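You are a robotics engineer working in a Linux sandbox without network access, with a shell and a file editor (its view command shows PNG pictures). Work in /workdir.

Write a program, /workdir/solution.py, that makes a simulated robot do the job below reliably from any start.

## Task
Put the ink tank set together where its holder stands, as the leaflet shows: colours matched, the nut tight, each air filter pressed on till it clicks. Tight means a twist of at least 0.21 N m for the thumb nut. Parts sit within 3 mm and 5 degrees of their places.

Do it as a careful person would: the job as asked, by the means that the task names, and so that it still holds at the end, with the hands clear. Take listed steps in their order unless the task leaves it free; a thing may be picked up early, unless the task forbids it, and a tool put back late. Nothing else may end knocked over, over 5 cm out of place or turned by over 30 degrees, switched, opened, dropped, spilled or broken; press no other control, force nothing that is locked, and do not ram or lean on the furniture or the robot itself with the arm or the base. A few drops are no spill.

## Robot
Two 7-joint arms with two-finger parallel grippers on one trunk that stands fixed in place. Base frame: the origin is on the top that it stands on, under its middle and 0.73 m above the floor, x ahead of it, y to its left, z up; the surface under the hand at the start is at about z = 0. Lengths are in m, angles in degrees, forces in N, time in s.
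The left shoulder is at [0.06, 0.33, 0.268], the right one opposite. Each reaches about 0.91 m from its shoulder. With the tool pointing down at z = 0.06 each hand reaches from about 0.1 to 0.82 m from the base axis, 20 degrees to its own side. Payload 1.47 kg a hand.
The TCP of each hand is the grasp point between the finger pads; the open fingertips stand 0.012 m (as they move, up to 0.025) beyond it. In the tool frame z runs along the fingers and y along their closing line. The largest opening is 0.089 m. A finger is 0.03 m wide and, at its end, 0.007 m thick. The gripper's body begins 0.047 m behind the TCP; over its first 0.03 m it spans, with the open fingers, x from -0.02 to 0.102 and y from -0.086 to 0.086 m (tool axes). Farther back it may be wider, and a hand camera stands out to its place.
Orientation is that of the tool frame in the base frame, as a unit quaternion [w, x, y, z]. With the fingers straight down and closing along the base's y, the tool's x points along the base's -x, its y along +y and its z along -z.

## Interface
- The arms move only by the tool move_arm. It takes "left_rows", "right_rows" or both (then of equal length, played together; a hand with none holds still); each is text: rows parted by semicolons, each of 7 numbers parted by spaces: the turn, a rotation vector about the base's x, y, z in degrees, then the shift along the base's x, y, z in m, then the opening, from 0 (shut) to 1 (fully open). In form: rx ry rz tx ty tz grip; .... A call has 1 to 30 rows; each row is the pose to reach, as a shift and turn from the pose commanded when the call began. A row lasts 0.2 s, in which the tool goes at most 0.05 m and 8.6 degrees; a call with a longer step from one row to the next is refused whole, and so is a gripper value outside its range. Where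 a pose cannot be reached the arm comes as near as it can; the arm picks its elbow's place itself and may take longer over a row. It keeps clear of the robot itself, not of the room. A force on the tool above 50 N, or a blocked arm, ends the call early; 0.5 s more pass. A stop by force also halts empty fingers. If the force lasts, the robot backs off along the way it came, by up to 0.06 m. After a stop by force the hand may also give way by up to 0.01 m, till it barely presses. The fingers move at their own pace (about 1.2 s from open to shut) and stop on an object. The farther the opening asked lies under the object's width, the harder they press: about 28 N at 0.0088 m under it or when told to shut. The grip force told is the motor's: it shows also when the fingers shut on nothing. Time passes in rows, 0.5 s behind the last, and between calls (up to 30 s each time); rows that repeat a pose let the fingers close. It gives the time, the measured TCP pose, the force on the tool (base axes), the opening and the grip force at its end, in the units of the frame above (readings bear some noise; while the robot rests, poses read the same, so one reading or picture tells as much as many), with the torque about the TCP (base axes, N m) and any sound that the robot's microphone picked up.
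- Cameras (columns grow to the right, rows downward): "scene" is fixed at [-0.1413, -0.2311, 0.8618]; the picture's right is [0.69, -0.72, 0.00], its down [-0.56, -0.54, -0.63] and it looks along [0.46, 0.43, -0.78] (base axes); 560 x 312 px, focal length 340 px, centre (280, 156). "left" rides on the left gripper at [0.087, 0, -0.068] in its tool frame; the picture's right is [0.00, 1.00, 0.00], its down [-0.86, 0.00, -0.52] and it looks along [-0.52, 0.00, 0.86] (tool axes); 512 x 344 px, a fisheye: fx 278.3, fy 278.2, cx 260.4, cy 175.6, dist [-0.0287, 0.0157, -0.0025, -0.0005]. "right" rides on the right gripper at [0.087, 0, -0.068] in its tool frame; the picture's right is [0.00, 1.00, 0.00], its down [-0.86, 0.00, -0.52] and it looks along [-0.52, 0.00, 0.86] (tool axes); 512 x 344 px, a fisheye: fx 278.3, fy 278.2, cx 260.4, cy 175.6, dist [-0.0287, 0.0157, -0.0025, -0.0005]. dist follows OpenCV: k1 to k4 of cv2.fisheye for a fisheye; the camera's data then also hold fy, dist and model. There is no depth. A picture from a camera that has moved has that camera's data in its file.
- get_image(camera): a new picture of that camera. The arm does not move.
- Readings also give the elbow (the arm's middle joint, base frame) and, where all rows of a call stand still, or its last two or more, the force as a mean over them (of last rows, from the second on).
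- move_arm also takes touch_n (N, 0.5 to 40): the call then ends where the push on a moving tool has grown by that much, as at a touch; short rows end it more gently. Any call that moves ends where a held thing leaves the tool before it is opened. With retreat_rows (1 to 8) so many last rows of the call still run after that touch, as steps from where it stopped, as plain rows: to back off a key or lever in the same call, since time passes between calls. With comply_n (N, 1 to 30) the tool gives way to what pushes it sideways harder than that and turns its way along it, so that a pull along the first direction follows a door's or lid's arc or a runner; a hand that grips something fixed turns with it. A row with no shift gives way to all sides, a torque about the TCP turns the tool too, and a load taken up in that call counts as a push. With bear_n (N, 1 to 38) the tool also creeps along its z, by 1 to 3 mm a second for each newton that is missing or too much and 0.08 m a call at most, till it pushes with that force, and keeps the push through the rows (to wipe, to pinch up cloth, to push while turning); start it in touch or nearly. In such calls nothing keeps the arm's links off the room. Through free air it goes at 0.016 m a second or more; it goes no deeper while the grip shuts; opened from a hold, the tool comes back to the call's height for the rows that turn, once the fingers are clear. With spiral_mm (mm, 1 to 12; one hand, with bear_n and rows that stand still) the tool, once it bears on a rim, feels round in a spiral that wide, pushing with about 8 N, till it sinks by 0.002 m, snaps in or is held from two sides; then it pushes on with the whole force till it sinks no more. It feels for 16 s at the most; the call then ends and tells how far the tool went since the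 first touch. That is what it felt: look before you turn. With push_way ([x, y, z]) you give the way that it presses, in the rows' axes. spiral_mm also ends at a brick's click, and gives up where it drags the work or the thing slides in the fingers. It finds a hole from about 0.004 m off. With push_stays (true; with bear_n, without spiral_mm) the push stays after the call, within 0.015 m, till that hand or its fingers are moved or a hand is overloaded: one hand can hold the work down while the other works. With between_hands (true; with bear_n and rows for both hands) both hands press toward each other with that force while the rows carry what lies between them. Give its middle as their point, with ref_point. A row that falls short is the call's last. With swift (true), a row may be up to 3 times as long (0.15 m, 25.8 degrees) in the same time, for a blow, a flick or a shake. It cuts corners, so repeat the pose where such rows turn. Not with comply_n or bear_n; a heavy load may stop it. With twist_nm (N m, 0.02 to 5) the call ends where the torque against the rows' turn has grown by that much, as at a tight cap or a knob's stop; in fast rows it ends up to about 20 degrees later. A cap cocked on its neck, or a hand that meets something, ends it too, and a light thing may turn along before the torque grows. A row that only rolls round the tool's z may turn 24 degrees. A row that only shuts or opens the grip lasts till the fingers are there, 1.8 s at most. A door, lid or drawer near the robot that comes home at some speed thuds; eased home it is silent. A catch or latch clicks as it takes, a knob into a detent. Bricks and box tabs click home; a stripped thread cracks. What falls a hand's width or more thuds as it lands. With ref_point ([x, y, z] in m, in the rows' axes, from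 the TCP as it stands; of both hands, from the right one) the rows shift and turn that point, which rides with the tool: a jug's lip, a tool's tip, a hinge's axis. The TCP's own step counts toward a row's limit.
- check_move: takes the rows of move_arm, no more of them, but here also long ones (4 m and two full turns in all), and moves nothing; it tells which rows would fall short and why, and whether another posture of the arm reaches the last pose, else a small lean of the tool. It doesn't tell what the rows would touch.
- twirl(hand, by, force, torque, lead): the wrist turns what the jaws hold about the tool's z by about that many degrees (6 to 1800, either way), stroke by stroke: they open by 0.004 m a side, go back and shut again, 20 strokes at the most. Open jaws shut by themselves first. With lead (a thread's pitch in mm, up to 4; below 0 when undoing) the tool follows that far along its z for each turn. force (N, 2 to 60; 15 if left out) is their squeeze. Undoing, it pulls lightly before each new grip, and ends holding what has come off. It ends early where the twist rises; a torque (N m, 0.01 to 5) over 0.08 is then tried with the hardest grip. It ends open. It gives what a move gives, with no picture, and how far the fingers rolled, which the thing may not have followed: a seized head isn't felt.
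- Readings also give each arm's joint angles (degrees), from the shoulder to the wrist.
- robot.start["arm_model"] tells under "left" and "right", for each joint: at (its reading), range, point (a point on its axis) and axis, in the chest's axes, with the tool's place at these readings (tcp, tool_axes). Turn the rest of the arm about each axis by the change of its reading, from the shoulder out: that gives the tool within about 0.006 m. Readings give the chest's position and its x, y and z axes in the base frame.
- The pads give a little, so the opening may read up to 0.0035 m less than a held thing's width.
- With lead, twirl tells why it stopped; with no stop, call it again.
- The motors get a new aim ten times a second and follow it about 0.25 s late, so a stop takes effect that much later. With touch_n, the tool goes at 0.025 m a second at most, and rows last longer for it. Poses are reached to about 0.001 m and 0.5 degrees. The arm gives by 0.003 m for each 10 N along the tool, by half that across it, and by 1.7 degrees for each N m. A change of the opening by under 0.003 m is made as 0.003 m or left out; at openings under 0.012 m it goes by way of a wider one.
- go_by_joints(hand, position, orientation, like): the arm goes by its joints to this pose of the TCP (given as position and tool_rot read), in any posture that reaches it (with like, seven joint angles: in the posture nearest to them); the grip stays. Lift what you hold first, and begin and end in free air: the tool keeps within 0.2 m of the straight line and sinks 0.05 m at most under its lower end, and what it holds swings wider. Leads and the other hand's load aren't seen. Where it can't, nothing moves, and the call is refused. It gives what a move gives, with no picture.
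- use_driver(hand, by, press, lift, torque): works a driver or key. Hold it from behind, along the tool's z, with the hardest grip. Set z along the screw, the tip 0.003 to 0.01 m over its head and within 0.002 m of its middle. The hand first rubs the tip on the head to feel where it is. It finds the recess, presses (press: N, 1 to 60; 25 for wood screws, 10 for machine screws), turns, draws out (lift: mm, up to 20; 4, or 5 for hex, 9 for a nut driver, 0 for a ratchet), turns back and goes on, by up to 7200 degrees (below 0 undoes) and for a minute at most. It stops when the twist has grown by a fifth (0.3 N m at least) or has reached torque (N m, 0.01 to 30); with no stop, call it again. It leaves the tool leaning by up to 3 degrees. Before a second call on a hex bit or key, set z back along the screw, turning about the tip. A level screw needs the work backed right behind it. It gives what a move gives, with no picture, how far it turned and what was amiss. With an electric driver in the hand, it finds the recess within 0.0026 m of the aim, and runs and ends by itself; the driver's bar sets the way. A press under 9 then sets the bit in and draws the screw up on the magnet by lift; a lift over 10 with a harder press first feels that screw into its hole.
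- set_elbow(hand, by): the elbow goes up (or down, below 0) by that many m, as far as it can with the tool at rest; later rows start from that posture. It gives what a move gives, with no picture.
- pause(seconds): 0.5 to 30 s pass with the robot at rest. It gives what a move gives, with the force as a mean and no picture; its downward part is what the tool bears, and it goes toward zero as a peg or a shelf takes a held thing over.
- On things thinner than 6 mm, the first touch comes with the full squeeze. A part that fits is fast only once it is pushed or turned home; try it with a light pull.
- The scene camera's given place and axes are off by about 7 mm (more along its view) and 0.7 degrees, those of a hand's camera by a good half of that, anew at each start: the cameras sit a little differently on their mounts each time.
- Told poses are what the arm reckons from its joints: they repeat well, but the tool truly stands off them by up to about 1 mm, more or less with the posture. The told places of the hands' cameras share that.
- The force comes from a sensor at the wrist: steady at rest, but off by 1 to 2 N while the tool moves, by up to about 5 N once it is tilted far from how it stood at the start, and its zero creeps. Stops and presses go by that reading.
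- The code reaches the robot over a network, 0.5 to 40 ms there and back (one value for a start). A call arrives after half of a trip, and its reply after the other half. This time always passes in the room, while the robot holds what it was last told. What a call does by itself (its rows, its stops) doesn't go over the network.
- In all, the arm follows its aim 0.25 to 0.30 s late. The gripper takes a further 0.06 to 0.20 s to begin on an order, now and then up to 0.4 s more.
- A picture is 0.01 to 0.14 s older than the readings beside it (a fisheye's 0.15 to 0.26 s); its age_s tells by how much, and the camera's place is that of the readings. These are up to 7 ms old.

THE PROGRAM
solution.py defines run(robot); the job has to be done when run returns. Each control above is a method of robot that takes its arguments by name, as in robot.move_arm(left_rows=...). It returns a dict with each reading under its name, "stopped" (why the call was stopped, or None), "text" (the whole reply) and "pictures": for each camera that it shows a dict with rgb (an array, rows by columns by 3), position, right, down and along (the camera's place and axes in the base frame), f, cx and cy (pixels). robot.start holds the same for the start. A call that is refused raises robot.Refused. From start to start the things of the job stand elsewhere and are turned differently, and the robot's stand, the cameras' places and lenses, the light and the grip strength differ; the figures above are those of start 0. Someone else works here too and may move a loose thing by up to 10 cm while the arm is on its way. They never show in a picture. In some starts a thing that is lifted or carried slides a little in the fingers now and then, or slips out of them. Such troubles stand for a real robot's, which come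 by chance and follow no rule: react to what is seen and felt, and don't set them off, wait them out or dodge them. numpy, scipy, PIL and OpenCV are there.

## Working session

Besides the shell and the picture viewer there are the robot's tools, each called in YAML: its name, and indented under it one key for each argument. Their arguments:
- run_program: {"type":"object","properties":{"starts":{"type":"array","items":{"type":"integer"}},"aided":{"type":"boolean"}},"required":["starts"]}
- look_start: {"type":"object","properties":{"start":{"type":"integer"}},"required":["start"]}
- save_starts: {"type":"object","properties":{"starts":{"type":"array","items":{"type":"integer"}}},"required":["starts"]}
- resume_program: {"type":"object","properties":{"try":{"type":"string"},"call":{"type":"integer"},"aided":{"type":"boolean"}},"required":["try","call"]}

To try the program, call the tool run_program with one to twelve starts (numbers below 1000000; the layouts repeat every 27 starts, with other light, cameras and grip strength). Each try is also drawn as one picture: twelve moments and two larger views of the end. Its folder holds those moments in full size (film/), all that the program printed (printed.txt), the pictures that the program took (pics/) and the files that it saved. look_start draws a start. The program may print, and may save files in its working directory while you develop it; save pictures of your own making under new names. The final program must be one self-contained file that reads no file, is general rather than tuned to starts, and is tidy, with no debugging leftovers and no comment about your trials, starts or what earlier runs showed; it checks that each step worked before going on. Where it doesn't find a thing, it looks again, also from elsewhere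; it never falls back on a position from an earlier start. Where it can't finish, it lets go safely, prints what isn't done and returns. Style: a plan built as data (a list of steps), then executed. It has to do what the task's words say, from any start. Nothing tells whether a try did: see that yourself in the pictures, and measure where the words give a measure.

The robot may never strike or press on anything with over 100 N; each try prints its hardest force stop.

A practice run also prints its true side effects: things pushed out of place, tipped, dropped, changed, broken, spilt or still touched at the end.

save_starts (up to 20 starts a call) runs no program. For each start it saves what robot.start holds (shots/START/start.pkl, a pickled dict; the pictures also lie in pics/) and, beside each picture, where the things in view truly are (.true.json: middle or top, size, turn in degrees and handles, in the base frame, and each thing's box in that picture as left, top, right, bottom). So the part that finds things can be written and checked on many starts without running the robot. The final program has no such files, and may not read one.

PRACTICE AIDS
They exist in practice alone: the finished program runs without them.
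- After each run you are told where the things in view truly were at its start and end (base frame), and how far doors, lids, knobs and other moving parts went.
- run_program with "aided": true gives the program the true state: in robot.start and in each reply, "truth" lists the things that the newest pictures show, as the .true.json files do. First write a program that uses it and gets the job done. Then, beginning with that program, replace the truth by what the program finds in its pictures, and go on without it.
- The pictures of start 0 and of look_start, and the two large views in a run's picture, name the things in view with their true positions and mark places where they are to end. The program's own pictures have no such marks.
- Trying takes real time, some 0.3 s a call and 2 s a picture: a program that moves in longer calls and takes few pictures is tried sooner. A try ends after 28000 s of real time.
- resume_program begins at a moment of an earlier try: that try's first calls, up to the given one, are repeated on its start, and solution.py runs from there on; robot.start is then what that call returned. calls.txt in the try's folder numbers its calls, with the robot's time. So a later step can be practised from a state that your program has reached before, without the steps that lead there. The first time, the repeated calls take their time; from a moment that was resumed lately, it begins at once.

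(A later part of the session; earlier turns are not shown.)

```bash
cd /workdir/dev; cat p6_plan.py p7_things.py p8_arm.py
```

```text
# ---------------------------------------------------------------- the robot's body, and where it has room

WIDEST = 0.0888
GAP = 0.006  # between each pad and a part before the grip shuts
CRUISE = 0.15  # the hand and its load travel above everything on the table
FAR = 0.05  # clearances beyond this all count the same
DROP = 0.004  # how far a part that is put down may be let fall where the fingers have no room
BEST_MERIT = 10.0  # of a pose with the fingers straight down and room all round
CAMERA = np.array([0.087, 0.0, -0.068])
LINK_RADII = np.array([0.062, 0.062, 0.058, 0.058, 0.058, 0.07, 0.056, 0.05, 0.05, 0.05, 0.052])


def hand_balls(opening):
    """The gripper and its camera, as rows of x, y, z and radius in the tool frame."""
    tip, half = finger_reach(opening), opening / 2
    balls = [(*CAMERA, 0.022), (0.062, 0, -0.094, 0.013), (-0.044, 0, -0.093, 0.021), (-0.044, 0, -0.11, 0.021),
             (0, 0, -0.068, 0.024), (0, 0, -0.14, 0.046), (0, 0, -0.175, 0.042), (0, 0, -0.21, 0.042), (0, 0, -0.25, 0.048)]
    for s in (-1, 1):
        balls += [(x, s * (half + y), tip - up, 0) for x in (-0.015, -0.005, 0.005, 0.015)
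                  for up, thick in ((0, 0.007), (0.01, 0.013), (0.022, 0.013), (0.036, 0.014)) for y in (0, thick)]
        balls += [(0, s * (half + 0.012), tip - 0.052, 0.013), (0, s * (0.036 + 0.85 * half), tip - 0.076, 0.014),
                  (0, s * 0.032, -0.07, 0.026), (0, s * 0.02, -0.105, 0.036),
                  (0.021, s * 0.048, -0.047, 0), (-0.021, s * 0.048, -0.047, 0)]
    return np.array(balls)


def bulky(balls):
    return balls[balls[:, 3] > 0]


def shape_balls(shape, at):
    """Points on a shape's edges, as balls of no size."""
    points = np.vstack([s.edges(s.middle + Z, 0.015)[0] for s in shape.bulk])
    return raised(apply(at, points), 0.0)


def link_centres(points, axes):
    shoulder, upper, elbow, wrist = (points[:, j] for j in (1, 2, 3, 4))
    return np.stack([shoulder - 0.045 * axes[:, 1], shoulder + 0.045 * axes[:, 1],
                     *(shoulder + s * (upper - shoulder) for s in (0.25, 0.5, 0.75)), elbow,
                     *(elbow + s * (wrist - elbow) for s in (0.2, 0.4, 0.6, 0.8, 1.0))], 1)


def carried(tools, balls):
    """The balls' centres for each tool pose."""
    return balls[:, :3] @ tools[:, :3, :3].transpose(0, 2, 1) + tools[:, None, :3, 3]


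def clearance(centres, radii, obstacles):
    """For each row of balls, its least distance from the (shape, pose) obstacles."""
    least = np.full(centres.shape[:2], FAR)
    low, high = centres.min((0, 1), initial=9.0), centres.max((0, 1), initial=-9.0)
    for shape, at in obstacles:
        middle, reach = apply(at, shape.middle), shape.radius + FAR + radii
        if np.linalg.norm(middle - np.clip(middle, low, high)) < reach.max():
            near = np.square(centres - middle).sum(-1) < reach ** 2
            distance = shape.distance(apply(inv(at), centres[near])) - np.broadcast_to(radii, near.shape)[near]
            least[near] = np.minimum(least[near], distance)
    return least.min(1)


def spacing(centres, radii, others, other_radii):
    """For each row, the least distance between two sets of balls."""
    between = np.linalg.norm(centres[:, :, None] - others[:, None], axis=-1)
    return (between - radii[:, None] - other_radii).min((1, 2), initial=FAR)


def way_out(tools):
    """The direction in which a hand comes to a place and leaves it: between its own axis and straight up."""
    way, closing = Z - tools[..., :3, 2], tools[..., :3, 1]
    return unit(way - (way * closing).sum(-1, keepdims=True) * closing)


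def backed(tools, distance):
    out = np.array(tools)
    out[..., :3, 3] += distance * way_out(out)
    return out


def look_pose(target, side, slant, distance):
    """The tool pose whose camera sees the target clear of the fingers, at that slant from the vertical."""
    aim = 21.0
    tool = tool_down(target, side, aim - slant)
    return tool @ shift(*-(CAMERA + distance * turn(Y, -aim) @ Z))


def aloft(tool, balls):
    """The pose on the way out of this one where the hand and its load are at cruising height."""
    lowest = (apply(tool, balls[:, :3])[:, 2] - balls[:, 3]).min()
    return backed(tool, max(0.0, CRUISE - lowest) / way_out(tool)[2])


class Body:
    """One arm's reach and bulk."""

    def __init__(self, start, hand, room):
        self.chain, self.room = Chain(start, hand), room
        self.parking = self.outstretched(70.0 if hand == "left" else -40.0)
        self.neighbour = np.zeros((0, 4))  # the other arm's balls
        self.refused = []  # tool poses that turned out not to work

    def outstretched(self, side):
        return tool_down(raised(self.chain.shoulder[:2], 0.3) + 0.35 * turn(Z, side) @ X, side)

    def balls(self, joints):
        """The whole arm as the other arm has to shun it."""
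        tools, points, axes = self.chain.forward(joints)
        hand = bulky(hand_balls(WIDEST))
        return np.vstack([np.c_[link_centres(points, axes)[0], LINK_RADII + 0.02],
                          np.c_[carried(tools, hand)[0], hand[:, 3] + 0.02]])

    def room_at(self, joints, hand, obstacles):
        """For rows of joint angles: the clearance from the obstacles, that from the robot, and the lowest point."""
        tools, points, axes = self.chain.forward(joints)
        links = link_centres(points, axes)
        balls = carried(tools, hand)
        centres, radii = np.concatenate([links[:, 2:], balls], 1), np.r_[LINK_RADII[2:], hand[:, 3]]
        own = np.min([clearance(centres, radii, self.room.mast), clearance(balls, hand[:, 3], self.room.feet),
                      spacing(balls, hand[:, 3], links[:, :4], LINK_RADII[:4]),
                      spacing(centres, radii, self.neighbour[None, :, :3], self.neighbour[:, 3])], 0)
        return clearance(centres, radii, obstacles), own, (centres[..., 2] - radii).min(1)

    def ease(self, tools, hand, obstacles, lifts=(0.0,)):
        """How easily the arm takes these poses and the ways out of them (-inf where it can't)."""
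        merit, joints = np.full(len(tools), 9.0), None
        for lift in lifts:
            joints, reached = self.chain.inverse(backed(tools, lift), joints)
            things, own, lowest = self.room_at(joints, bulky(hand), obstacles)
            here = 1.5 * ramp(own, 0, 0.04) + ramp(things, 0, 0.02) + ramp(self.chain.play(joints), 0, 15)
            merit = np.minimum(merit, np.where(reached & (own > 0.003) & (things > 0.002) & (lowest > 0), here, -np.inf))
        for bad in self.refused:
            near = np.linalg.norm(tools[:, :3, 3] - bad[:3, 3], axis=1) < 0.02
            merit[near & (np.einsum("nij,ij->n", tools[:, :3, :3], bad[:3, :3]) > 2.85)] = -np.inf
        return merit

    def appraise(self, tools, width, obstacles, lifted=None):
        """How good poses are for taking or leaving a part (-inf where they won't do); lifted are its points."""
        shape, tools = tools.shape[:-2], tools.reshape(-1, 4, 4)
        merit = np.where(tools[:, 2, 2] < -0.3, 1.5 * -tools[:, 2, 2], -np.inf)
        wide, shut = hand_balls(width + 2 * GAP), hand_balls(width)
        things, ground = np.full((2, len(tools)), FAR)

        def probe(least, balls, lift, solids, limit):
            live = np.flatnonzero(np.isfinite(merit))
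            least[live] = np.minimum(least[live], clearance(carried(backed(tools[live], lift), balls), balls[:, 3], solids))
            merit[least < limit] = -np.inf

        for balls in shut, wide:
            probe(ground, balls, 0, self.room.ground, 0.0004)
        for lift in 0, 0.012, 0.03, 0.06, 0.1:
            probe(things, wide, lift, obstacles + self.room.robot, 0.002)
        merit += 3 * ramp(things, 0, 0.012) + 2 * ramp(ground, 0, 0.003)
        live = np.flatnonzero(np.isfinite(merit))
        if len(live):
            merit[live] += self.ease(tools[live], wide, obstacles, (0.0, 0.09, 0.18))
            for lift in () if lifted is None else (0.015, 0.04, 0.08):
                points = lifted + lift * way_out(tools[live])[:, None]
                merit[live[clearance(points, np.zeros(len(lifted)), obstacles + self.room.robot) < -0.002]] = -np.inf
        return merit.reshape(shape)

    def vantage(self, target, side, slant, distance, hand, obstacles):
        """The pose nearest to the one wished for from which the camera sees the target, or None."""
        changes = np.array(list(product(range(-60, 61, 15), range(-30, 21, 10), (0, 0.03, 0.06, 0.1, 0.15))))
        tools = np.array([look_pose(target, side + a, slant + b, distance + c) for a, b, c in changes])
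        merit = self.ease(tools, hand, obstacles) - np.abs(changes) @ (0.015, 0.03, 12)
        merit[(carried(tools, hand)[..., 2] - hand[:, 3]).min(1) < CRUISE] = -np.inf
        eyes = tools[:, :3, :3] @ CAMERA + tools[:, :3, 3]
        sight = target + np.linspace(0.15, 0.9, 16)[:, None] * (eyes - target)[:, None]
        merit += 3 * ramp(clearance(sight, np.zeros(16), obstacles + self.room.robot), 0, 0.015)
        return tools[merit.argmax()] if np.isfinite(merit.max()) else None

    def route(self, joints, tool, hand, obstacles):
        """Postures that lead from these joints through free air to cruising height over the tool pose, or None."""
        (goal,), (reached,) = self.chain.inverse(aloft(tool, hand), self.chain.inverse(tool)[0])
        ends = np.array([joints, goal])
        higher, there = self.chain.inverse(shift(z=0.08) @ self.chain.forward(ends)[0], ends)
        hubs = np.tile(self.chain.inverse(self.outstretched(0.0))[0], (2, 1))
        hubs[:, 0], hubs[:, 6] = 0.6 * ends[:, 0], ends[:, 6]
        best, most = None, 0.0
        for way in [], higher[there], hubs[:1], hubs[1:], hubs, [*higher[:1][there[:1]], *hubs, *higher[1:][there[1:]]]:
            path = [joints, *way, goal]
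            samples = np.vstack([np.linspace(a, b, 30) for a, b in zip(path, path[1:])])
            things, own, lowest = self.room_at(samples, hand, obstacles)
            spare = min(things.min() - min(0.02, things[0], things[-1]), own.min() - min(0.02, own[0], own[-1]),
                        lowest.min() - min(CRUISE - 0.015, lowest[0]), 0.0)
            merit = 0.012 + spare - 0.0005 * len(way)
            if reached and merit > most:
                best, most = path[1:], merit
        return best


# ---------------------------------------------------------------- choosing a grip

@dataclass
class Hold:
    """A way to have a part between the pads."""
    closing: np.ndarray  # the part's axis along which the fingers close
    width: float
    height: float  # of the point on the part's middle line that comes between the pads
    fits: bool = False  # whether the part can be fitted from this hold, with the fingers along its axis

    def grips(self, shape, fitting):
        """The part's poses in the tool frame, and how firm each is."""
        swings = [0] if fitting else range(0, 360, 10)
        tools, firmness = [], []
        for swing, flip, depth, aside in product(swings, (1, -1), (0.006, 0.002), (0, -0.004, 0.004, -0.008, 0.008)):
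            along, across = turn(self.closing, swing) @ -Z, flip * self.closing
            tools.append(pose(np.array([np.cross(across, along), across, along]).T, self.height * Z)
                         @ shift(aside, 0, depth - finger_reach(self.width)))
            firmness.append(250 * (depth - 0.006) - 70 * abs(aside))
        tools, hand = np.array(tools), bulky(hand_balls(self.width + 2 * GAP))
        free = clearance(carried(tools, hand), hand[:, 3], [(shape, np.eye(4))]) > 0.003
        return inv(tools[free]), np.array(firmness)[free]


@dataclass
class Move:
    """How to take a part, and which of its axes points up where it is put down (None: it goes to its seat)."""
    merit: float
    width: float
    held: np.ndarray
    take: np.ndarray
    up: np.ndarray


def free_spots(body, thing):
    """A few places on the board with much room round them, well within reach."""
    room = body.room
    spots = lattice(room.board[1][:2, 3], 0.4, 0.02)
    spots = spots[room.inside_board(spots) > 0.015 + thing.shape.radius / 2]
    spare = clearance(raised(spots, 0.025)[:, None], np.array([FAR]), room.obstacles(thing) + room.robot) + FAR
    stretch = np.abs(np.linalg.norm(spots - body.chain.shoulder[:2], axis=1) - 0.38)
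    merit = spare - 0.3 * np.maximum(stretch, 0.04) - 0.05 * np.linalg.norm(spots - thing.middle[:2], axis=1)
    merit[spare < thing.shape.radius * 0.8 + 0.01] = -np.inf
    chosen = []
    while len(chosen) < 4 and np.isfinite(merit.max()):
        chosen.append(spots[merit.argmax()])
        merit[np.linalg.norm(spots - chosen[-1], axis=1) < 0.08] = -np.inf
    return chosen


def resting_places(body, thing, up):
    """Poses in which the part may be let go with that axis up, and the cost of each: some are a little over the board."""
    options = list(product((DROP, 0.0), free_spots(body, thing), attitudes(up)))
    places = [thing.rested(rot, spot, BOARD_TOP + drop) for drop, spot, rot in options]
    return np.reshape(places, (-1, 4, 4)), np.array([drop / DROP for drop, _, _ in options])


def best_move(body, thing, places, costs, up):
    """The best way for this arm to bring the part to one of the places, or None."""
    obstacles, lifted = body.room.obstacles(thing), shape_balls(thing.shape, thing.at)[:, :3]
    best, most = None, -np.inf
    for hold in thing.holds:
        if len(places) and (hold.fits or up is not None):
            grips, firmness = hold.grips(thing.shape, up is None)
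            balls = hand_balls(hold.width)
            leaving = places[0] @ inv(grips)
            spare = (carried(leaving, balls)[..., 2] - balls[:, 3]).min(1) - BOARD_TOP
            usable = (spare > 0.0004) & (leaving[:, 2, 2] < -0.3)
            grips, outlook = grips[usable], (2 * ramp(spare, 0, 0.003) - 1.5 * leaving[:, 2, 2])[usable]
            takes = thing.twins(thing.at) @ inv(grips)[:, None]
            taking = body.appraise(takes, hold.width, obstacles, lifted) + firmness[usable, None]
            outlook += taking.max(1)
            for k in np.argsort(-outlook)[:min(8, np.isfinite(outlook).sum())]:
                merit = taking[k].max() + (body.appraise(places @ inv(grips[k]), hold.width, obstacles) - costs).max()
                if merit > most:
                    best, most = Move(taking[k].max(), hold.width, grips[k], takes[k, taking[k].argmax()], up), merit
    return best


def choose_move(bodies, thing, seat):
    """The arm and the move that take the part to its seat, or else to where it is easier to take from."""
    upright = thing.at[2, 2]
    aims = [(0.0, None), (3.5, Z if upright > 0.9 else turn(X, thing.rights) @ Z)]
    aims += [(4.0 if up[2] > upright + 0.5 else 11.0, up) for up in thing.ups if upright - 0.5 < up[2] < 0.1]
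    options = sorted(((cost + 8.0 * k, k, up) for cost, up in aims for k in range(len(bodies))), key=lambda o: o[0])
    best, most = None, -np.inf
    for cost, k, up in options:
        if most < BEST_MERIT - cost:
            places, costs = (thing.twins(seat), 0.0) if up is None else resting_places(bodies[k], thing, up)
            move = best_move(bodies[k], thing, places, costs, up)
            if move and move.merit - cost > most:
                best, most = (k, move), move.merit - cost
    return best


# ---------------------------------------------------------------- the things of the job

def make_things():
    """The holder and its parts by name, in the order in which they are best told from each other."""
    round_ups, all_round = (Z, Y, -Z), tuple(range(0, 360, 15))
    tank_holds = (Hold(X, 0.05, 0.058, True), Hold(X, 0.05, 0.04), Hold(X, 0.05, 0.07),
                  Hold(Y, 0.034, 0.04), Hold(Y, 0.034, 0.058), Hold(Y, 0.034, 0.07))
    bar_holds = (Hold(X, 0.028, 0.003, True), Hold(X, 0.028, 0.008, True))
    nut_holds = (Hold(X, 0.03, 0.021, True), Hold(X, 0.03, 0.018))
    filter_holds = (Hold(X, 0.021, 0.009, True), Hold(X, 0.021, 0.013))
    things = [Thing("holder", holder_shape(), WHITE),
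              Thing("clamp bar", bar_shape(), METAL, (Z,), (0, 180), bar_holds, (BLOCK_HEIGHT, 0.0)),
              *(Thing(f"{name} tank", tank_shape(ink), ink, (Z, X, -X, Y, -Y), (0,), tank_holds)
                for name, ink in INKS.items()),
              Thing("thumb nut", nut_shape(), BLACK, (*round_ups, turn(X, -61) @ Z), all_round, nut_holds),
              *(Thing(f"{name} filter", filter_shape(ink), ink, round_ups, all_round, filter_holds, rights=20.0)
                for name, ink in INKS.items())]
    return {thing.name: thing for thing in things}


# ---------------------------------------------------------------- an arm at work

class Trouble(Exception):
    """A try at a step went wrong; astray are the things that have to be found anew."""

    def __init__(self, why, *astray):
        super().__init__(why)
        self.astray = astray


class Arm:
    """One arm's controls, with what it last read and what it holds."""

    def __init__(self, robot, hand, room):
        self.robot, self.hand, self.room = robot, hand, room
        self.body = Body(robot.start, hand, room)
        self.lens = Lens(robot.start["pictures"][hand])
        self.calibrated = False
        self.load = self.held = self.width = None  # the part in the fingers, its pose there and its width
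        self.heard = ""
        self.read(robot.start)
        self.grip = self.opening

    def read(self, reply):
        w, *xyz = reply[f"{self.hand}_tool_rot"]
        self.tool = pose(Rotation.from_quat([*xyz, w]).as_matrix(), reply[f"{self.hand}_position"])
        self.joints = np.array(reply[f"{self.hand}_joint angles"])
        self.force = np.array(reply[f"{self.hand}_ft_force"])
        self.opening = reply[f"{self.hand}_opening"]
        self.stopped = reply.get("stopped")
        self.heard += str(reply.get("heard") or "")

    def call(self, control, **arguments):
        self.read(getattr(self.robot, control)(**arguments))
        if self.load and self.opening < self.width - 0.005:
            thing = self.load
            self.unload()
            raise Trouble(f"the {thing.name} slipped out of the fingers", thing)

    def expect_free_way(self):
        """A move that should have met nothing must not have been stopped."""
        if self.stopped:
            why = self.stopped
            self.call("pause", seconds=1.0)
            raise Trouble(f"the {self.hand} arm was stopped: {why}")

    def rows(self, steps, **options):
        """Play steps, each a turn and a shift from the commanded pose."""
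        text = ";".join(" ".join(f"{v:.5f}" for v in (*step, min(1.0, self.grip / WIDEST))) for step in steps)
        self.call("move_arm", **{f"{self.hand}_rows": text}, **options)

    def step(self, by):
        self.rows([(0, 0, 0, *by)] * 3)

    def toward(self, target, pace, **options):
        spin = Rotation.from_matrix(target[:3, :3] @ self.tool[:3, :3].T).as_rotvec(degrees=True)
        way = target[:3, 3] - self.tool[:3, 3]
        count = min(30, math.ceil(max(np.linalg.norm(way) / pace, np.linalg.norm(spin) / 6, 1)))
        self.rows(np.outer(np.arange(1, count + 1) / count, [*spin, *way]), **options)

    def expect_at(self, target):
        if not np.less(gap(self.tool, target), (0.004, 3)).all():
            self.body.refused.append(target)
            raise Trouble(f"the {self.hand} arm fell short")

    def go(self, target):
        """Go straight to a pose through free air."""
        self.toward(target, 0.02)
        self.expect_free_way()
        self.expect_at(target)

    def creep(self, target, touch=5.0):
        """Go straight toward a pose till something is touched; tell how far off that was."""
        self.toward(target, 0.004, touch_n=touch)
        if not self.stopped:
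            self.expect_at(target)
        return gap(self.tool, target)[0]

        self.grip = opening
        self.rows([np.zeros(6)])

    def balls(self):
        hand = hand_balls(self.opening)
        return np.vstack([hand, shape_balls(self.load.shape, self.held)]) if self.load else hand

    def rise(self):
        target = aloft(self.tool, self.balls())
        if gap(self.tool, target)[0] > 0.003:
            self.go(target)

    def swing(self, joints, splits=2):
        tool = self.body.chain.forward(joints)[0][0]
        *xyz, w = Rotation.from_matrix(tool[:3, :3]).as_quat().tolist()
        try:
            self.call("go_by_joints", hand=self.hand, position=tool[:3, 3].tolist(), orientation=[w, *xyz], like=joints.tolist())
        except self.robot.Refused as refusal:
            if not splits:
                raise Trouble(f"the {self.hand} arm can't get there: {refusal}") from refusal
            self.swing((self.joints + joints) / 2, splits - 1)
            self.swing(joints, splits - 1)
        self.expect_free_way()

    def travel(self, target):
        """Rise, and cross over to where the way to the target leaves the cruising height."""
        self.rise()
        self.body.refused.append(target)
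        route = self.body.route(self.joints, target, self.balls(), self.room.obstacles())
        if route is None:
            raise Trouble(f"the {self.hand} arm has no free way")
        try:
            for joints in route:
                self.swing(joints)
        except Trouble as trouble:
            if trouble.astray:
                self.body.refused.pop()
            raise
        self.body.refused.pop()

    def look(self):
        self.call("pause", seconds=0.5)
        view = View(self.robot.get_image(camera=self.hand)["pictures"][self.hand], self.lens, self.tool, self.opening)
        if self.load:
            self.held = self.find_load(view)
            view.riders.append((self.load.shape, self.tool @ self.held))
        return view

    def look_at(self, target, side, slant, distance):
        """A view of the target from about there, in a list that is empty if the arm can't get there."""
        tool = self.body.vantage(target, side, slant, distance, self.balls(), self.room.obstacles())
        if tool is None:
            return []
        try:
            self.travel(tool)
        except Trouble as trouble:
            if trouble.astray:
                raise
            return []
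        return [self.look()]

    def find_load(self, view):
        """Where the part now sits between the pads; the less it has to have slid, the likelier."""
        shape, still = self.load.shape, 1e-6
        middle = shift(*apply(self.held, shape.middle))

        def fit(x, z, swing, slack, bonus):
            start = shift(x, 0, z) @ middle @ pose(turn(Y, swing)) @ inv(middle) @ self.held
            at, share = refine(shape, self.tool @ start, [view], slack, axes=self.tool[:3, :3])
            return share + bonus, inv(self.tool) @ at

        across = [0.003, still, still, still, still, still]
        sliding = [0.003, still, 0.003, still, still, still]
        swinging = [0.003, still, 0.003, still, 0.05, still]
        fits = [fit(0, 0, 0, across, 0.1), fit(0, 0, 0, swinging, 0.0)]
        for x, z in product((0, -0.005, 0.005), (0, 0.005, 0.01)):
            fits.append(fit(x, z, 0, sliding, 0.05))
        if max(merit for merit, _ in fits) < 0.55:
            fits += [fit(x, z, swing, swinging, 0.0) for x, z, swing in product((0, -0.008, 0.008), (0, 0.008), (-10, 0, 10))]
        merit, held = max(fits, key=lambda f: f[0])
        return held if merit > 0.35 else self.held

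    def take_up(self, thing, held, width):
        """Shut the fingers on a part and make sure that it is between them."""
        self.set_grip(0.0)
        if abs(self.opening - width + 0.0005) > 0.003:
            raise Trouble(f"the fingers didn't shut on the {thing.name}", thing)
        self.load, self.held, self.width = thing, held, width
        self.room.things.remove(thing)

    def unload(self):
        """The part has left the fingers: it is taken to rest under where it was."""
        thing, at = self.load, self.tool @ self.held
        xy = apply(at, thing.shape.middle)[:2]
        thing.at = thing.rested(at[:3, :3], xy, self.room.level(xy))
        self.room.things.append(thing)
        self.load = None

    def release(self):
        if self.load:
            self.unload()
        self.set_grip(self.opening + 2 * GAP)

    def relax(self, tare):
        """Give way till the tool hardly presses on anything."""
        for _ in range(6):
            push = self.force - tare
            if np.linalg.norm(push) < 2.5:
                break
            self.step(0.0004 * push)

    def feel_for_hole(self, tare):
        self.rows([np.zeros(6)] * 4, bear_n=9, spiral_mm=4)
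        self.relax(tare)

    def press_till_click(self):
        """Press down in small steps that give way sideways, so that the push stays straight; then ease off."""
        self.step(np.zeros(3))
        tare, way = self.force, np.zeros(3)
        self.heard = ""
        for _ in range(18):
            push = self.force - tare
            if "snap" in self.heard or push[2] > 38 or self.stopped:
                break
            by = np.array([0.0003 * push[0], 0.0003 * push[1], -0.002])
            self.step(by)
            way += by
        if not self.stopped:
            self.step(-way)
        self.relax(tare)
        return "snap" in self.heard

    def resists_twist(self, torque):
        """Grip what is between the fingers and try to turn it on."""
        self.set_grip(0.0)
        self.rows(np.outer(np.arange(1, 29) * 0.25, [*self.tool[:3, 2], 0, 0, 0]), twist_nm=torque)
        resists = "torque" in (self.stopped or "")
        self.release()
        return resists
```

```bash
cd /workdir/dev; cat p9_job.py tail.py
```

```text
# ---------------------------------------------------------------- the job

SWEEP = [((0.16, 0.55), 0), ((0.40, 0.50), 0), ((0.27, 0.56), -90), ((0.28, 0.30), -90), ((0.15, 0.15), 0),
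         ((0.40, 0.17), 0), ((0.28, 0.05), 90), ((0.28, -0.18), 90), ((0.39, -0.12), 0), ((0.15, -0.12), 0)]
RESTING = (0.01, 0.01, 1e-6, 1e-6, 1e-6, 0.2)  # slack of a pose that can only have been pushed along
STANDING = (0.002, 0.002, 0.0003, 0.001, 0.001, 0.003)  # and of the holder's from one view to the next
NUT_TORQUE, NUT_TEST = 0.3, 0.25
TRIES = 10


@dataclass
class Seat:
    """A part's place in the holder's frame, with two heights over it."""
    at: np.ndarray
    rim: float  # where the part first meets what it goes into or onto
    rest: float = 0.0  # where it comes to rest till it is turned or pressed home


def make_seats(inks):
    lid = POCKET_FLOOR + LID_TOP
    seats = {"clamp bar": Seat(shift(z=lid), STUD_TOP - lid),
             "thumb nut": Seat(shift(z=lid + BAR_THICK), STUD_TOP - lid - BAR_THICK, 0.0065)}
    for name, ink in INKS.items():
        y = POCKETS[inks.index(ink)]
        seats[f"{name} tank"] = Seat(shift(SPIGOT, y, POCKET_FLOOR), HOLDER_TOP - POCKET_FLOOR)
        seats[f"{name} filter"] = Seat(shift(0, y, POCKET_FLOOR + NIPPLE_TOP - 0.0075), 0.0075, 0.0015)
    return seats


def levelled(at, about=(0, 0, 0)):
    """The same pose without its tilt; the point about stays where it is."""
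    rot = turn(Z, heading(at[:3, 0]))
    return pose(rot, apply(at, about) - rot @ about)


class Job:
    """The steps that a plan is made of. Each raises Trouble unless it has seen or felt that it worked."""

    def __init__(self, robot):
        self.things = make_things()
        self.holder = self.things["holder"]
        self.room = Room([Chain(robot.start, hand).shoulder for hand in ("left", "right")])
        self.room.things = list(self.things.values())
        self.arms = [Arm(robot, hand, self.room) for hand in ("left", "right")]
        self.arm = None  # the one at work
        self.inks = self.seats = None
        self.fitted, self.clicked, self.astray = [], [], []
        self.sweeps = 0

    # ---- looking

    def employ(self, arm):
        """Put this arm to work, with the other one parked out of its way."""
        if arm is not self.arm:
            idle = self.arms[arm is self.arms[0]]
            idle.body.neighbour = arm.body.balls(arm.joints)
            idle.travel(idle.body.parking)
            for one, other in permutations(self.arms):
                one.body.neighbour = other.body.balls(other.body.chain.inverse(other.body.parking)[0])
            self.arm = arm
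        if self.seats and not arm.calibrated:
            views = self.circle(self.holder.middle, 4)
            balance(arm.lens, views)
            self.calibrate(views, [0])

    def sweep(self):
        """Views of the whole area, from other sides each time."""
        self.sweeps += 1
        turned, slant = (0, 150, -70)[self.sweeps % 3 - 1], 20 if self.sweeps < 4 else 35
        return sum((self.arm.look_at(np.r_[xy, 0.02], side + turned, slant, 0.36) for xy, side in SWEEP), [])

    def circle(self, target, count, distance=0.25):
        """Close views of a place from all round."""
        outward = heading(target - self.arm.body.chain.shoulder)
        sides = outward + (np.arange(count) - (count - 1) / 2) * 360 / count
        if self.arm.joints[6] > 0:
            sides = sides[::-1]
        views = sum((self.arm.look_at(target, side, 32, distance) for side in sides), [])
        if not views:
            raise Trouble("there is no way to get a close look")
        return views

    def calibrate(self, views, flips):
        """Find how the hand's camera truly sits, and with it which way round the holder stands."""
        lens, holder, fits = self.arm.lens, self.holder, []
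        for flip in flips:
            lens.error = np.zeros(6)
            start = levelled(holder.at) @ shift(SPIGOT) @ pose(turn(Z, flip)) @ shift(-SPIGOT)
            start[2, 3] = BOARD_TOP
            fits.append((*calibrate(lens, holder.shape, start, views, self.room.others(holder)), lens.error))
        at, share, lens.error = max(fits, key=lambda fit: fit[1])
        if share < 0.55:
            lens.error = np.zeros(6)
            raise Trouble("the holder doesn't look as it should")
        holder.at, self.arm.calibrated = levelled(at), True

    def read_patches(self, views):
        """The inks that the holder's patches ask for, pocket by pocket."""
        votes = np.zeros((len(POCKETS), BLACK + 1))
        for view, (k, y) in product(views, enumerate(POCKETS)):
            points = apply(self.holder.at, [(x, y + d, z) for x, z in ((-0.033, POCKET_FLOOR), (-0.023, 0.022))
                                            for d in (-0.007, 0, 0.007)])
            uv = view.project(points)
            shown = view.lens.shows(uv) & (view.cast(unit(points - view.camera[:3, 3]), self.room.others())[0] == PATCH)
            votes[k] += [sample(like, uv) @ shown for like in view.like[:BLACK + 1]]
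        inks = max(permutations(INKS.values()), key=lambda order: votes[range(len(order)), order].sum())
        if (votes.argmax(1) == inks).sum() < 3:
            raise Trouble("the holder's patches can't be read")
        return inks

    def assembly(self, *but):
        """The holder's shape with the parts that are in it."""
        parts = [solid.shifted(self.seats[part.name].at[:3, 3])
                 for part in self.fitted if part not in but for solid in part.shape.solids]
        return Shape(holder_shape(self.inks).solids + parts, 0.005)

    def confirm(self, thing, guess):
        """Look for a thing closely round where it is guessed to be."""
        for _ in range(2):
            middle = apply(guess, thing.shape.middle)
            search = Search(self.room, thing, self.circle(middle, 3, 0.23 + 0.6 * thing.shape.radius))
            sightings = search.run(middle, 0.16)[:1]
            if not any(sighting.sure for sighting in sightings):
                sightings.append(search.fit(guess, LEANING))
            best = max(sightings, key=lambda sighting: sighting.rank)
            if np.linalg.norm(apply(best.at, thing.shape.middle) - middle) < 0.04:
                if best.sure:
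                    thing.at = best.at
                return best.sure
            guess = best.at
        return False

    def locate(self, thing):
        """Make sure where a thing is: first where it was, then wherever a new sweep suggests."""
        if thing.at is not None and self.confirm(thing, thing.at):
            return
        for _ in range(2):
            if any(self.confirm(thing, sighting.at) for sighting in Search(self.room, thing, self.sweep()).run()[:3]):
                return
        thing.at = None
        raise Trouble(f"the {thing.name} isn't found")

    def watch(self, view, near, *but):
        """Make sure that the loose things round a place still are where they were."""
        moved = []
        for thing in self.room.things:
            if thing not in but and thing.at is not None and np.linalg.norm(thing.middle[:2] - near[:2]) < 0.22:
                match = view.match(thing.shape, thing.at, 3, self.room.others(thing))
                if match.expected > 20 and match.weight.sum() < 0.25 * match.expected and thing.doubts < 2:
                    thing.doubts += 1
                    moved.append(thing)
        if moved:
            raise Trouble(f"the {moved[0].name} is no longer where it was", *moved)

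    def follow_holder(self, seat):
        """Look at the holder from where the hand is, which also shows how a part sits in the fingers."""
        holder, view = self.holder, self.arm.look()
        at, share = refine(holder.shape, holder.at, [view], STANDING, self.room.others(holder), reaches=(5, 3, 2, 2))
        if share < 0.4:
            raise Trouble("the holder is no longer where it was", holder)
        holder.at = levelled(at, seat.at[:3, 3])
        return view

    def sits(self, thing, at, height=0.0):
        """Whether a part in this pose is at its seat, or no more than that height over it."""
        off = inv(self.holder.at @ self.seats[thing.name].at) @ at
        turned = 0 if thing.is_round else min(gap(off, pose(turn(Z, spin)))[1] for spin in thing.spins)
        return (math.hypot(*apply(off, thing.shape.middle)[:2] - thing.shape.middle[:2]) < 0.0025
                and -0.003 < off[2, 3] < height + 0.003 and max(turned, tilt_of(off) / (1 + thing.is_round)) < 4.5)

    # ---- handling

    def take(self, thing, move):
        arm = self.arm
        arm.travel(move.take)
        arm.set_grip(move.width + 2 * GAP)
        view, take = arm.look(), move.take
        self.watch(view, thing.middle, thing)
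        for closer in True, False:
            at, share = refine(thing.shape, thing.at, [view], RESTING, self.room.others(thing))
            if share < 0.35 or np.linalg.norm(apply(at, thing.shape.middle) - thing.middle) > 0.006:
                raise Trouble(f"the {thing.name} is no longer where it was", thing)
            take, thing.at = at @ inv(thing.at) @ take, at
            if not closer or gap(arm.tool, take)[0] < 0.11:
                break
            arm.go(backed(take, 0.07))
            view = arm.look()
        arm.go(backed(take, gap(arm.tool, take)[0] - 0.005))
        if arm.creep(take) > 0.003:
            arm.body.refused.append(take)
            raise Trouble(f"the hand met something on its way to the {thing.name}", thing)
        if arm.stopped:
            arm.step(0.001 * Z)
        short = apply(inv(arm.tool), take[:3, 3]) * (1, 0, 1)
        arm.take_up(thing, shift(*short) @ move.held, move.width)
        arm.rise()

    def put_down(self, *ups):
        """Put the part in the hand down on a free spot, with the first of these axes up that can be."""
        arm, thing = self.arm, self.arm.load
        arm.look()
        for up in ups:
            places, costs = resting_places(arm.body, thing, up)
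            merit = arm.body.appraise(places @ inv(arm.held), arm.width, self.room.obstacles()) - costs
            if np.isfinite(merit).any():
                break
        else:
            raise Trouble(f"there is no place for the {thing.name}")
        place = places[merit.argmax()]
        arm.travel(place @ inv(arm.held))
        self.watch(arm.look(), place[:3, 3])
        tool = place @ inv(arm.held)
        if arm.creep(backed(tool, 0.012)) > 0.003 or arm.creep(shift(z=0.008) @ tool) > 0.003:
            arm.body.refused.append(tool)
            raise Trouble(f"something is in the way of the {thing.name}")
        arm.creep(shift(z=-DROP - 0.002) @ tool, 4.0)
        arm.release()
        arm.rise()

    def lower(self, seat, twin):
        """Let the part in the hand down onto its seat; tell whether it got there."""
        arm = self.arm

        def over(height):
            return shift(z=height) @ self.holder.at @ twin @ inv(arm.held)

        if arm.creep(over(seat.rim + 0.01)) > 0.003:
            return False
        self.follow_holder(seat)
        arm.go(over(seat.rim + 0.004))
        arm.step(np.zeros(3))
        tare = arm.force
        for feel in True, True, False:
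            height = arm.tool[2, 3] - over(seat.rest)[2, 3]
            arm.creep(shift(z=-height - 0.004) @ arm.tool)
            if arm.tool[2, 3] - over(seat.rest)[2, 3] < 0.003:
                return True
            if feel:
                arm.feel_for_hole(tare)
        return False

    def insert(self, seat):
        arm, thing = self.arm, self.arm.load
        twins = thing.twins(seat.at)

        def merits():
            return arm.body.appraise(self.holder.at @ twins @ inv(arm.held), arm.width, self.room.obstacles())

        best = merits().argmax()
        arm.travel(self.holder.at @ twins[best] @ inv(arm.held))
        arm.heard = ""
        for _ in range(2):
            self.follow_holder(seat)
            if not np.isfinite(merits()[best]):
                raise Trouble(f"the {thing.name} can't be fitted as it is held")
            if self.lower(seat, twins[best]):
                break
            arm.rise()
        else:
            raise Trouble(f"the {thing.name} doesn't go on")
        at = arm.tool @ arm.held
        arm.release()
        thing.at = at
        if "snap" in arm.heard:
            self.clicked.append(thing)
        arm.go(shift(z=0.05) @ arm.tool)
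        view = self.follow_holder(seat)
        thing.at, share = refine(thing.shape, at, [view], (0.002, 0.002, 0.002, 0.01, 0.01, 0.01), self.room.others(thing))
        if share < 0.3 or not self.sits(thing, thing.at, seat.rest):
            raise Trouble(f"the {thing.name} doesn't look seated")

    def come_over(self, thing, width, tips):
        """Bring the fingers, that far open, to just over a fitted round part; tell the pose with their tips at that height."""
        seat = self.seats[thing.name]
        held = shift(z=finger_reach(width) + tips) @ pose(turn(X, 180))
        twins, others = thing.twins(seat.at), [(self.assembly(thing), self.holder.at), *self.room.obstacles(self.holder)]
        for arm in sorted(self.arms, key=lambda a: a is not self.arm):
            merit = arm.body.appraise(self.holder.at @ twins @ inv(held), width, others)
            if np.isfinite(merit).any():
                break
        else:
            raise Trouble(f"no hand gets at the {thing.name}")
        self.employ(arm)
        place = twins[merit.argmax()] @ inv(held)
        if gap(arm.tool, self.holder.at @ place)[1] < 20 and math.dist(arm.tool[:2, 3], (self.holder.at @ place)[:2, 3]) < 0.015:
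            arm.go(shift(z=0.04) @ self.holder.at @ place)
        else:
            arm.travel(self.holder.at @ place)
        self.follow_holder(seat)
        return self.holder.at @ place

    def recover(self):
        """Get the hand free and up, find what is astray, and put down what the hand still holds."""
        arm = self.arm
        if arm:
            if not arm.load and arm.grip == 0:
                arm.release()
            arm.rise()
        while self.astray:
            thing = self.astray.pop()
            if thing in self.room.things:
                self.locate(thing)
        if self.seats and self.holder.at is None:
            self.locate(self.holder)
        if arm and arm.load:
            self.put_down(*arm.load.ups)

    # ---- the steps

    def survey(self):
        """Find the board, the holder, the inks that it asks for and the loose parts."""
        self.seats = None
        self.employ(self.arms[0])
        views = self.sweep()
        balance(self.arm.lens, views)
        sightings = self.room.find_board(views) and Search(self.room, self.holder, views).run()
        if not sightings:
            raise Trouble("the holder isn't found")
        self.holder.at = sightings[0].at
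        close = self.circle(self.holder.middle, 4)
        self.calibrate(close, [0, 180])
        self.inks = self.read_patches(close)
        self.holder.shape = self.assembly()
        self.room.find_board(views + close)
        doubtful = []
        for thing in list(self.things.values())[1:]:
            sightings = Search(self.room, thing, views + close).run()
            thing.at = sightings[0].at if sightings else None
            if sightings and not sightings[0].sure:
                self.confirm(thing, thing.at)
            if len(thing.props) > 1 and sightings and thing.at[2, 3] > BOARD_TOP + BLOCK_HEIGHT / 2:
                self.room.fixtures["blocks"] = blocks_shape(), thing.at
        self.seats = make_seats(self.inks)

    def fit(self, name):
        """Bring a part to its seat, by way of a free spot where it can't be taken as it has to go in."""
        thing, seat = self.things[name], self.seats[name]
        for _ in range(4):
            self.locate(thing)
            if self.sits(thing, thing.at, seat.rest):
                break
            choice = choose_move([arm.body for arm in self.arms], thing, self.holder.at @ seat.at)
            if choice is None:
                raise Trouble(f"no hand gets at the {name}")
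            k, move = choice
            self.employ(self.arms[k])
            self.take(thing, move)
            if move.up is None:
                self.insert(seat)
                break
            self.put_down(move.up, *thing.ups)
        else:
            raise Trouble(f"the {name} can't be taken as it has to go in")
        self.room.things.remove(thing)
        self.fitted.append(thing)
        self.holder.shape = self.assembly()
        for other in self.room.things:
            other.doubts = 0

    def tighten(self, name):
        """Run the nut down till it takes the torque, and try that it holds."""
        nut, seat = self.things[name], self.seats[name]
        width, tips = nut.holds[0].width, 0.015
        home = self.come_over(nut, width, tips)
        arm = self.arm
        arm.set_grip(width + 2 * GAP)
        height = np.clip(nut.at[2, 3] - (self.holder.at @ seat.at)[2, 3], 0, seat.rest)
        if arm.creep(shift(z=height) @ home) > 0.003:
            raise Trouble("the hand met something on its way to the nut", self.holder)
        for _ in range(8):
            arm.call("twirl", hand=arm.hand, by=720, lead=1.0, torque=NUT_TORQUE, force=20)
            arm.grip, stopped = arm.opening, arm.stopped
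            height = arm.tool[2, 3] - home[2, 3]
            nut.at = shift(z=height) @ self.holder.at @ seat.at
            if height < -0.0005:
                arm.step(-height * Z)
            if stopped and arm.resists_twist(NUT_TEST):
                if height > 0.003:
                    raise Trouble("the nut binds before it is down")
                return
        raise Trouble("the nut doesn't get tight")

    def click(self, name):
        """Press a filter home with the shut fingertips."""
        thing = self.things[name]
        if thing in self.clicked:
            return
        top = self.come_over(thing, 0.0, FILTER_HEIGHT)
        arm = self.arm
        arm.set_grip(0.0)
        arm.go(shift(z=0.008) @ top)
        arm.heard = ""
        if not 0.001 < arm.creep(shift(z=-0.005) @ top, 3.0) < 0.011:
            raise Trouble(f"the {name} isn't felt where it should be", self.holder)
        if "snap" not in arm.heard and not arm.press_till_click():
            raise Trouble(f"the {name} doesn't click")
        self.clicked.append(thing)

    def review(self):
        """Look at the finished set from all round."""
        holder = self.holder
        views = self.circle(holder.middle, 3, 0.27)
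        holder.at = levelled(refine(holder.shape, holder.at, views, STANDING, self.room.others(holder))[0])
        for part in self.fitted:
            others = [(self.assembly(part), holder.at), *self.room.robot]
            at, share = refine(part.shape, holder.at @ self.seats[part.name].at, views, (0.002,) * 3 + (0.01,) * 3, others)
            if share < 0.25 or not self.sits(part, at):
                raise Trouble(f"the {part.name} doesn't look seated")

    def withdraw(self):
        if self.arm:
            self.arm.travel(self.arm.body.parking)


# ---------------------------------------------------------------- the plan

@dataclass
class Step:
    title: str
    action: callable
    arguments: tuple = ()
    tries: int = TRIES
    vital: bool = True  # whether the steps after it depend on it


def make_plan(job):
    plan = [Step("find the holder and the parts", job.survey, tries=3)]
    plan += [Step(f"put the {ink} tank into its pocket", job.fit, (f"{ink} tank",)) for ink in INKS]
    plan += [Step("lay the clamp bar over the tanks", job.fit, ("clamp bar",)),
             Step("put the thumb nut on the stud", job.fit, ("thumb nut",)),
             Step("tighten the thumb nut", job.tighten, ("thumb nut",), tries=3)]
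    for ink in INKS:
        plan += [Step(f"put the {ink} filter on its tank", job.fit, (f"{ink} filter",)),
                 Step(f"press the {ink} filter till it clicks", job.click, (f"{ink} filter",), tries=4, vital=False)]
    return plan + [Step("check the finished set", job.review, tries=1, vital=False)]


def attempt(robot, job, step):
    """Try a step till it has worked; tell whether it has."""
    for trial in range(step.tries):
        try:
            if trial or job.astray:
                job.recover()
            step.action(*step.arguments)
            return True
        except (Trouble, robot.Refused) as trouble:
            print(f"{step.title}: {trouble}")
            job.astray += [thing for thing in getattr(trouble, "astray", ()) if thing not in job.astray]
    return False


def run(robot):
    job = Job(robot)
    undone, blocked = [], False
    for step in make_plan(job):
        if blocked or not attempt(robot, job, step):
            undone.append(step.title)
            blocked = blocked or step.vital
    job.astray.clear()
    for step in Step("let go", job.recover, tries=3), Step("take the hands clear", job.withdraw, tries=3):
        if not attempt(robot, job, step):
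            undone.append(step.title)
    print("Not done: " + "; ".join(undone) if undone else "The set is put together.")


# ================= development only
import pickle, time, functools, traceback, os
np.set_printoptions(precision=4, suppress=True, linewidth=220)
class Dev:
    out=None; clock=0; n=0; npic=0; truth=None; depth=0
def say(*a):
    if Dev.out is None: Dev.out=open(os.environ.get('DEVLOG','log.txt'),'w')
    print('%4d %5.0f'%(Dev.n,Dev.clock),*a,file=Dev.out,flush=True)
def mm(v): return '['+' '.join('%.1f'%(1000*x) for x in v)+']'
def sp(at): return 'None' if at is None else mm(at[:3,3])+' tilt %.1f yaw %.1f'%(tilt_of(at),heading(at[:3,0]))
class Proxy:
    def __init__(s,robot):
        s.r,s.start,s.Refused=robot,robot.start,robot.Refused; s.f=open('calls.pkl','wb'); s.dump('start',{},robot.start)
    def dump(s,name,kw,o):
        if isinstance(o,dict):
            o=dict(o); o['pictures']={c:dict(p,rgb=cv2.imencode('.png',p['rgb'])[1]) for c,p in (o.get('pictures') or {}).items()}
        pickle.dump((name,kw,o),s.f); s.f.flush()
    def __getattr__(s,name):
        def f(**kw):
            Dev.n+=1
            try: o=getattr(s.r,name)(**kw)
            except s.Refused as e: s.dump(name,kw,str(e)); say('REFUSED',name,str(e)[:200]); raise
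            s.dump(name,kw,o); note(name,kw,o); return o
        return f
def note(name,kw,o):
    Dev.clock=o.get('clock',Dev.clock)
    if name=='get_image': Dev.npic+=1; return
    h=kw.get('hand') or ('right' if 'right_rows' in kw else 'left')
    odd=o.get('stopped') or o.get('heard') or 'out of reach' in o['text']
    if odd or name=='twirl' or any(k in kw for k in('touch_n','bear_n','twist_nm')) or (name=='move_arm' and kw[h+'_rows'].count(';')in(0,2)):
        opts={k:v for k,v in kw.items() if 'rows' not in k and k not in('position','orientation','like','hand')}
        say('    .',name,opts or '',mm(o[h+'_position']),'F',o[h+'_ft_force'],'op',o[h+'_opening'],'HEARD '+str(o['heard']) if o.get('heard') else '',(o.get('stopped') or '').split('): ')[-1][:70],[l[:150] for l in o['text'].split('\n') if 'out of reach' in l or 'since the first' in l or 'rolled' in l or 'stops so far' in l] or '')
def hook(owner,name,after=None,before=None):
    g=globals(); f=g[name] if owner is None else getattr(owner,name)
    @functools.wraps(f)
    def w(*a,**k):
        if before: before(*a,**k)
        r=f(*a,**k)
        if after: after(r,*a,**k)
        return r
    if owner is None: g[name]=w
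    else: setattr(owner,name,w)
def quiet(owner,name):
    f=getattr(owner,name)
    def w(*a,**k):
        Dev.depth+=1
        try: return f(*a,**k)
        finally: Dev.depth-=1
    setattr(owner,name,w)
quiet(Search,'run'); quiet(Arm,'find_load')
Dev.best=[]
def _ref(r,shape,at,views,*a,**k):
    Dev.best.append(r[1])
    if not Dev.depth: say('  refine pic',Dev.npic,'r %.3f'%shape.radius,'d',mm(apply(r[0],shape.middle)-apply(at,shape.middle)),'rot',Rotation.from_matrix(r[0][:3,:3]@at[:3,:3].T).as_rotvec(degrees=True).round(1),'share %.2f'%r[1])
hook(None,'refine',_ref)
hook(None,'calibrate',lambda r,lens,*a:say('  calibrate',sp(r[0]),'share %.2f'%r[1],mm(lens.error)))
hook(Search,'run',lambda r,s,*a:say('  search',s.thing.name,'pic',Dev.npic,len(s.views),'views:',' | '.join('%s q %.2f sh %.2f'%(sp(x.at),x.quality,x.share) for x in r[:3])))
hook(Arm,'find_load',lambda r,s,v:say('  in hand pic',Dev.npic,'d',mm(apply(r,s.load.shape.middle)-apply(s.held,s.load.shape.middle)),'rot %.1f'%Rotation.from_matrix(r[:3,:3]@s.held[:3,:3].T).as_rotvec(degrees=True)[1],'shares',np.round(Dev.best[:3],2),'%.2f'%max(Dev.best)),lambda *a:Dev.best.clear())
hook(None,'choose_move',lambda r,b,t,s:say('  move',None if r is None else '%s merit %.1f w %.3f up %s tool %s held %s'%('LR'[r[0]],r[1].merit,r[1].width,r[1].up,sp(r[1].take),mm(r[1].held[:3,3]))))
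def _watch(s,view,near,*but):
    o=[]
    for t in s.room.things:
        if t not in but and t.at is not None and np.linalg.norm(t.middle[:2]-near[:2])<0.22:
            m=view.match(t.shape,t.at,3,s.room.others(t))
            if m.expected>20: o.append('%s %.2f/%d'%(t.name,m.weight.sum()/m.expected,m.expected))
    say('  watch pic',Dev.npic,o)
hook(Job,'watch',None,_watch)
hook(Job,'lower',lambda r,s,seat,twin:say('  lowered',r,'off',mm((s.arm.tool@s.arm.held)[:3,3]-(s.holder.at@seat.at)[:3,3]),'rest %.1f'%(seat.rest*1000)))
hook(Job,'read_patches',lambda r,*a:say('  inks',r))
hook(Room,'find_board',lambda r,s,v:say('  board',r and (sp(s.board[1]),mm(s.board[0].high))))
hook(Job,'put_down',lambda r,s,*a:say('  put down',sp(s.room.things[-1].at)))
hook(Body,'route',lambda r,*a:(r is None or len(r)>1) and say('  route',r and len(r)))
hook(Body,'vantage',lambda r,s,t,*a:r is None and say('  no vantage',t))
hook(None,'attempt',None,lambda r,j,s:say('STEP',s.title))
hook(Trouble,'__init__',lambda r,s,*a:say('TROUBLE',a[0]))
_run=run
def run(robot):
    _run(Proxy(robot)); say('END pics',Dev.npic,'cpu %.0f'%time.process_time())
```

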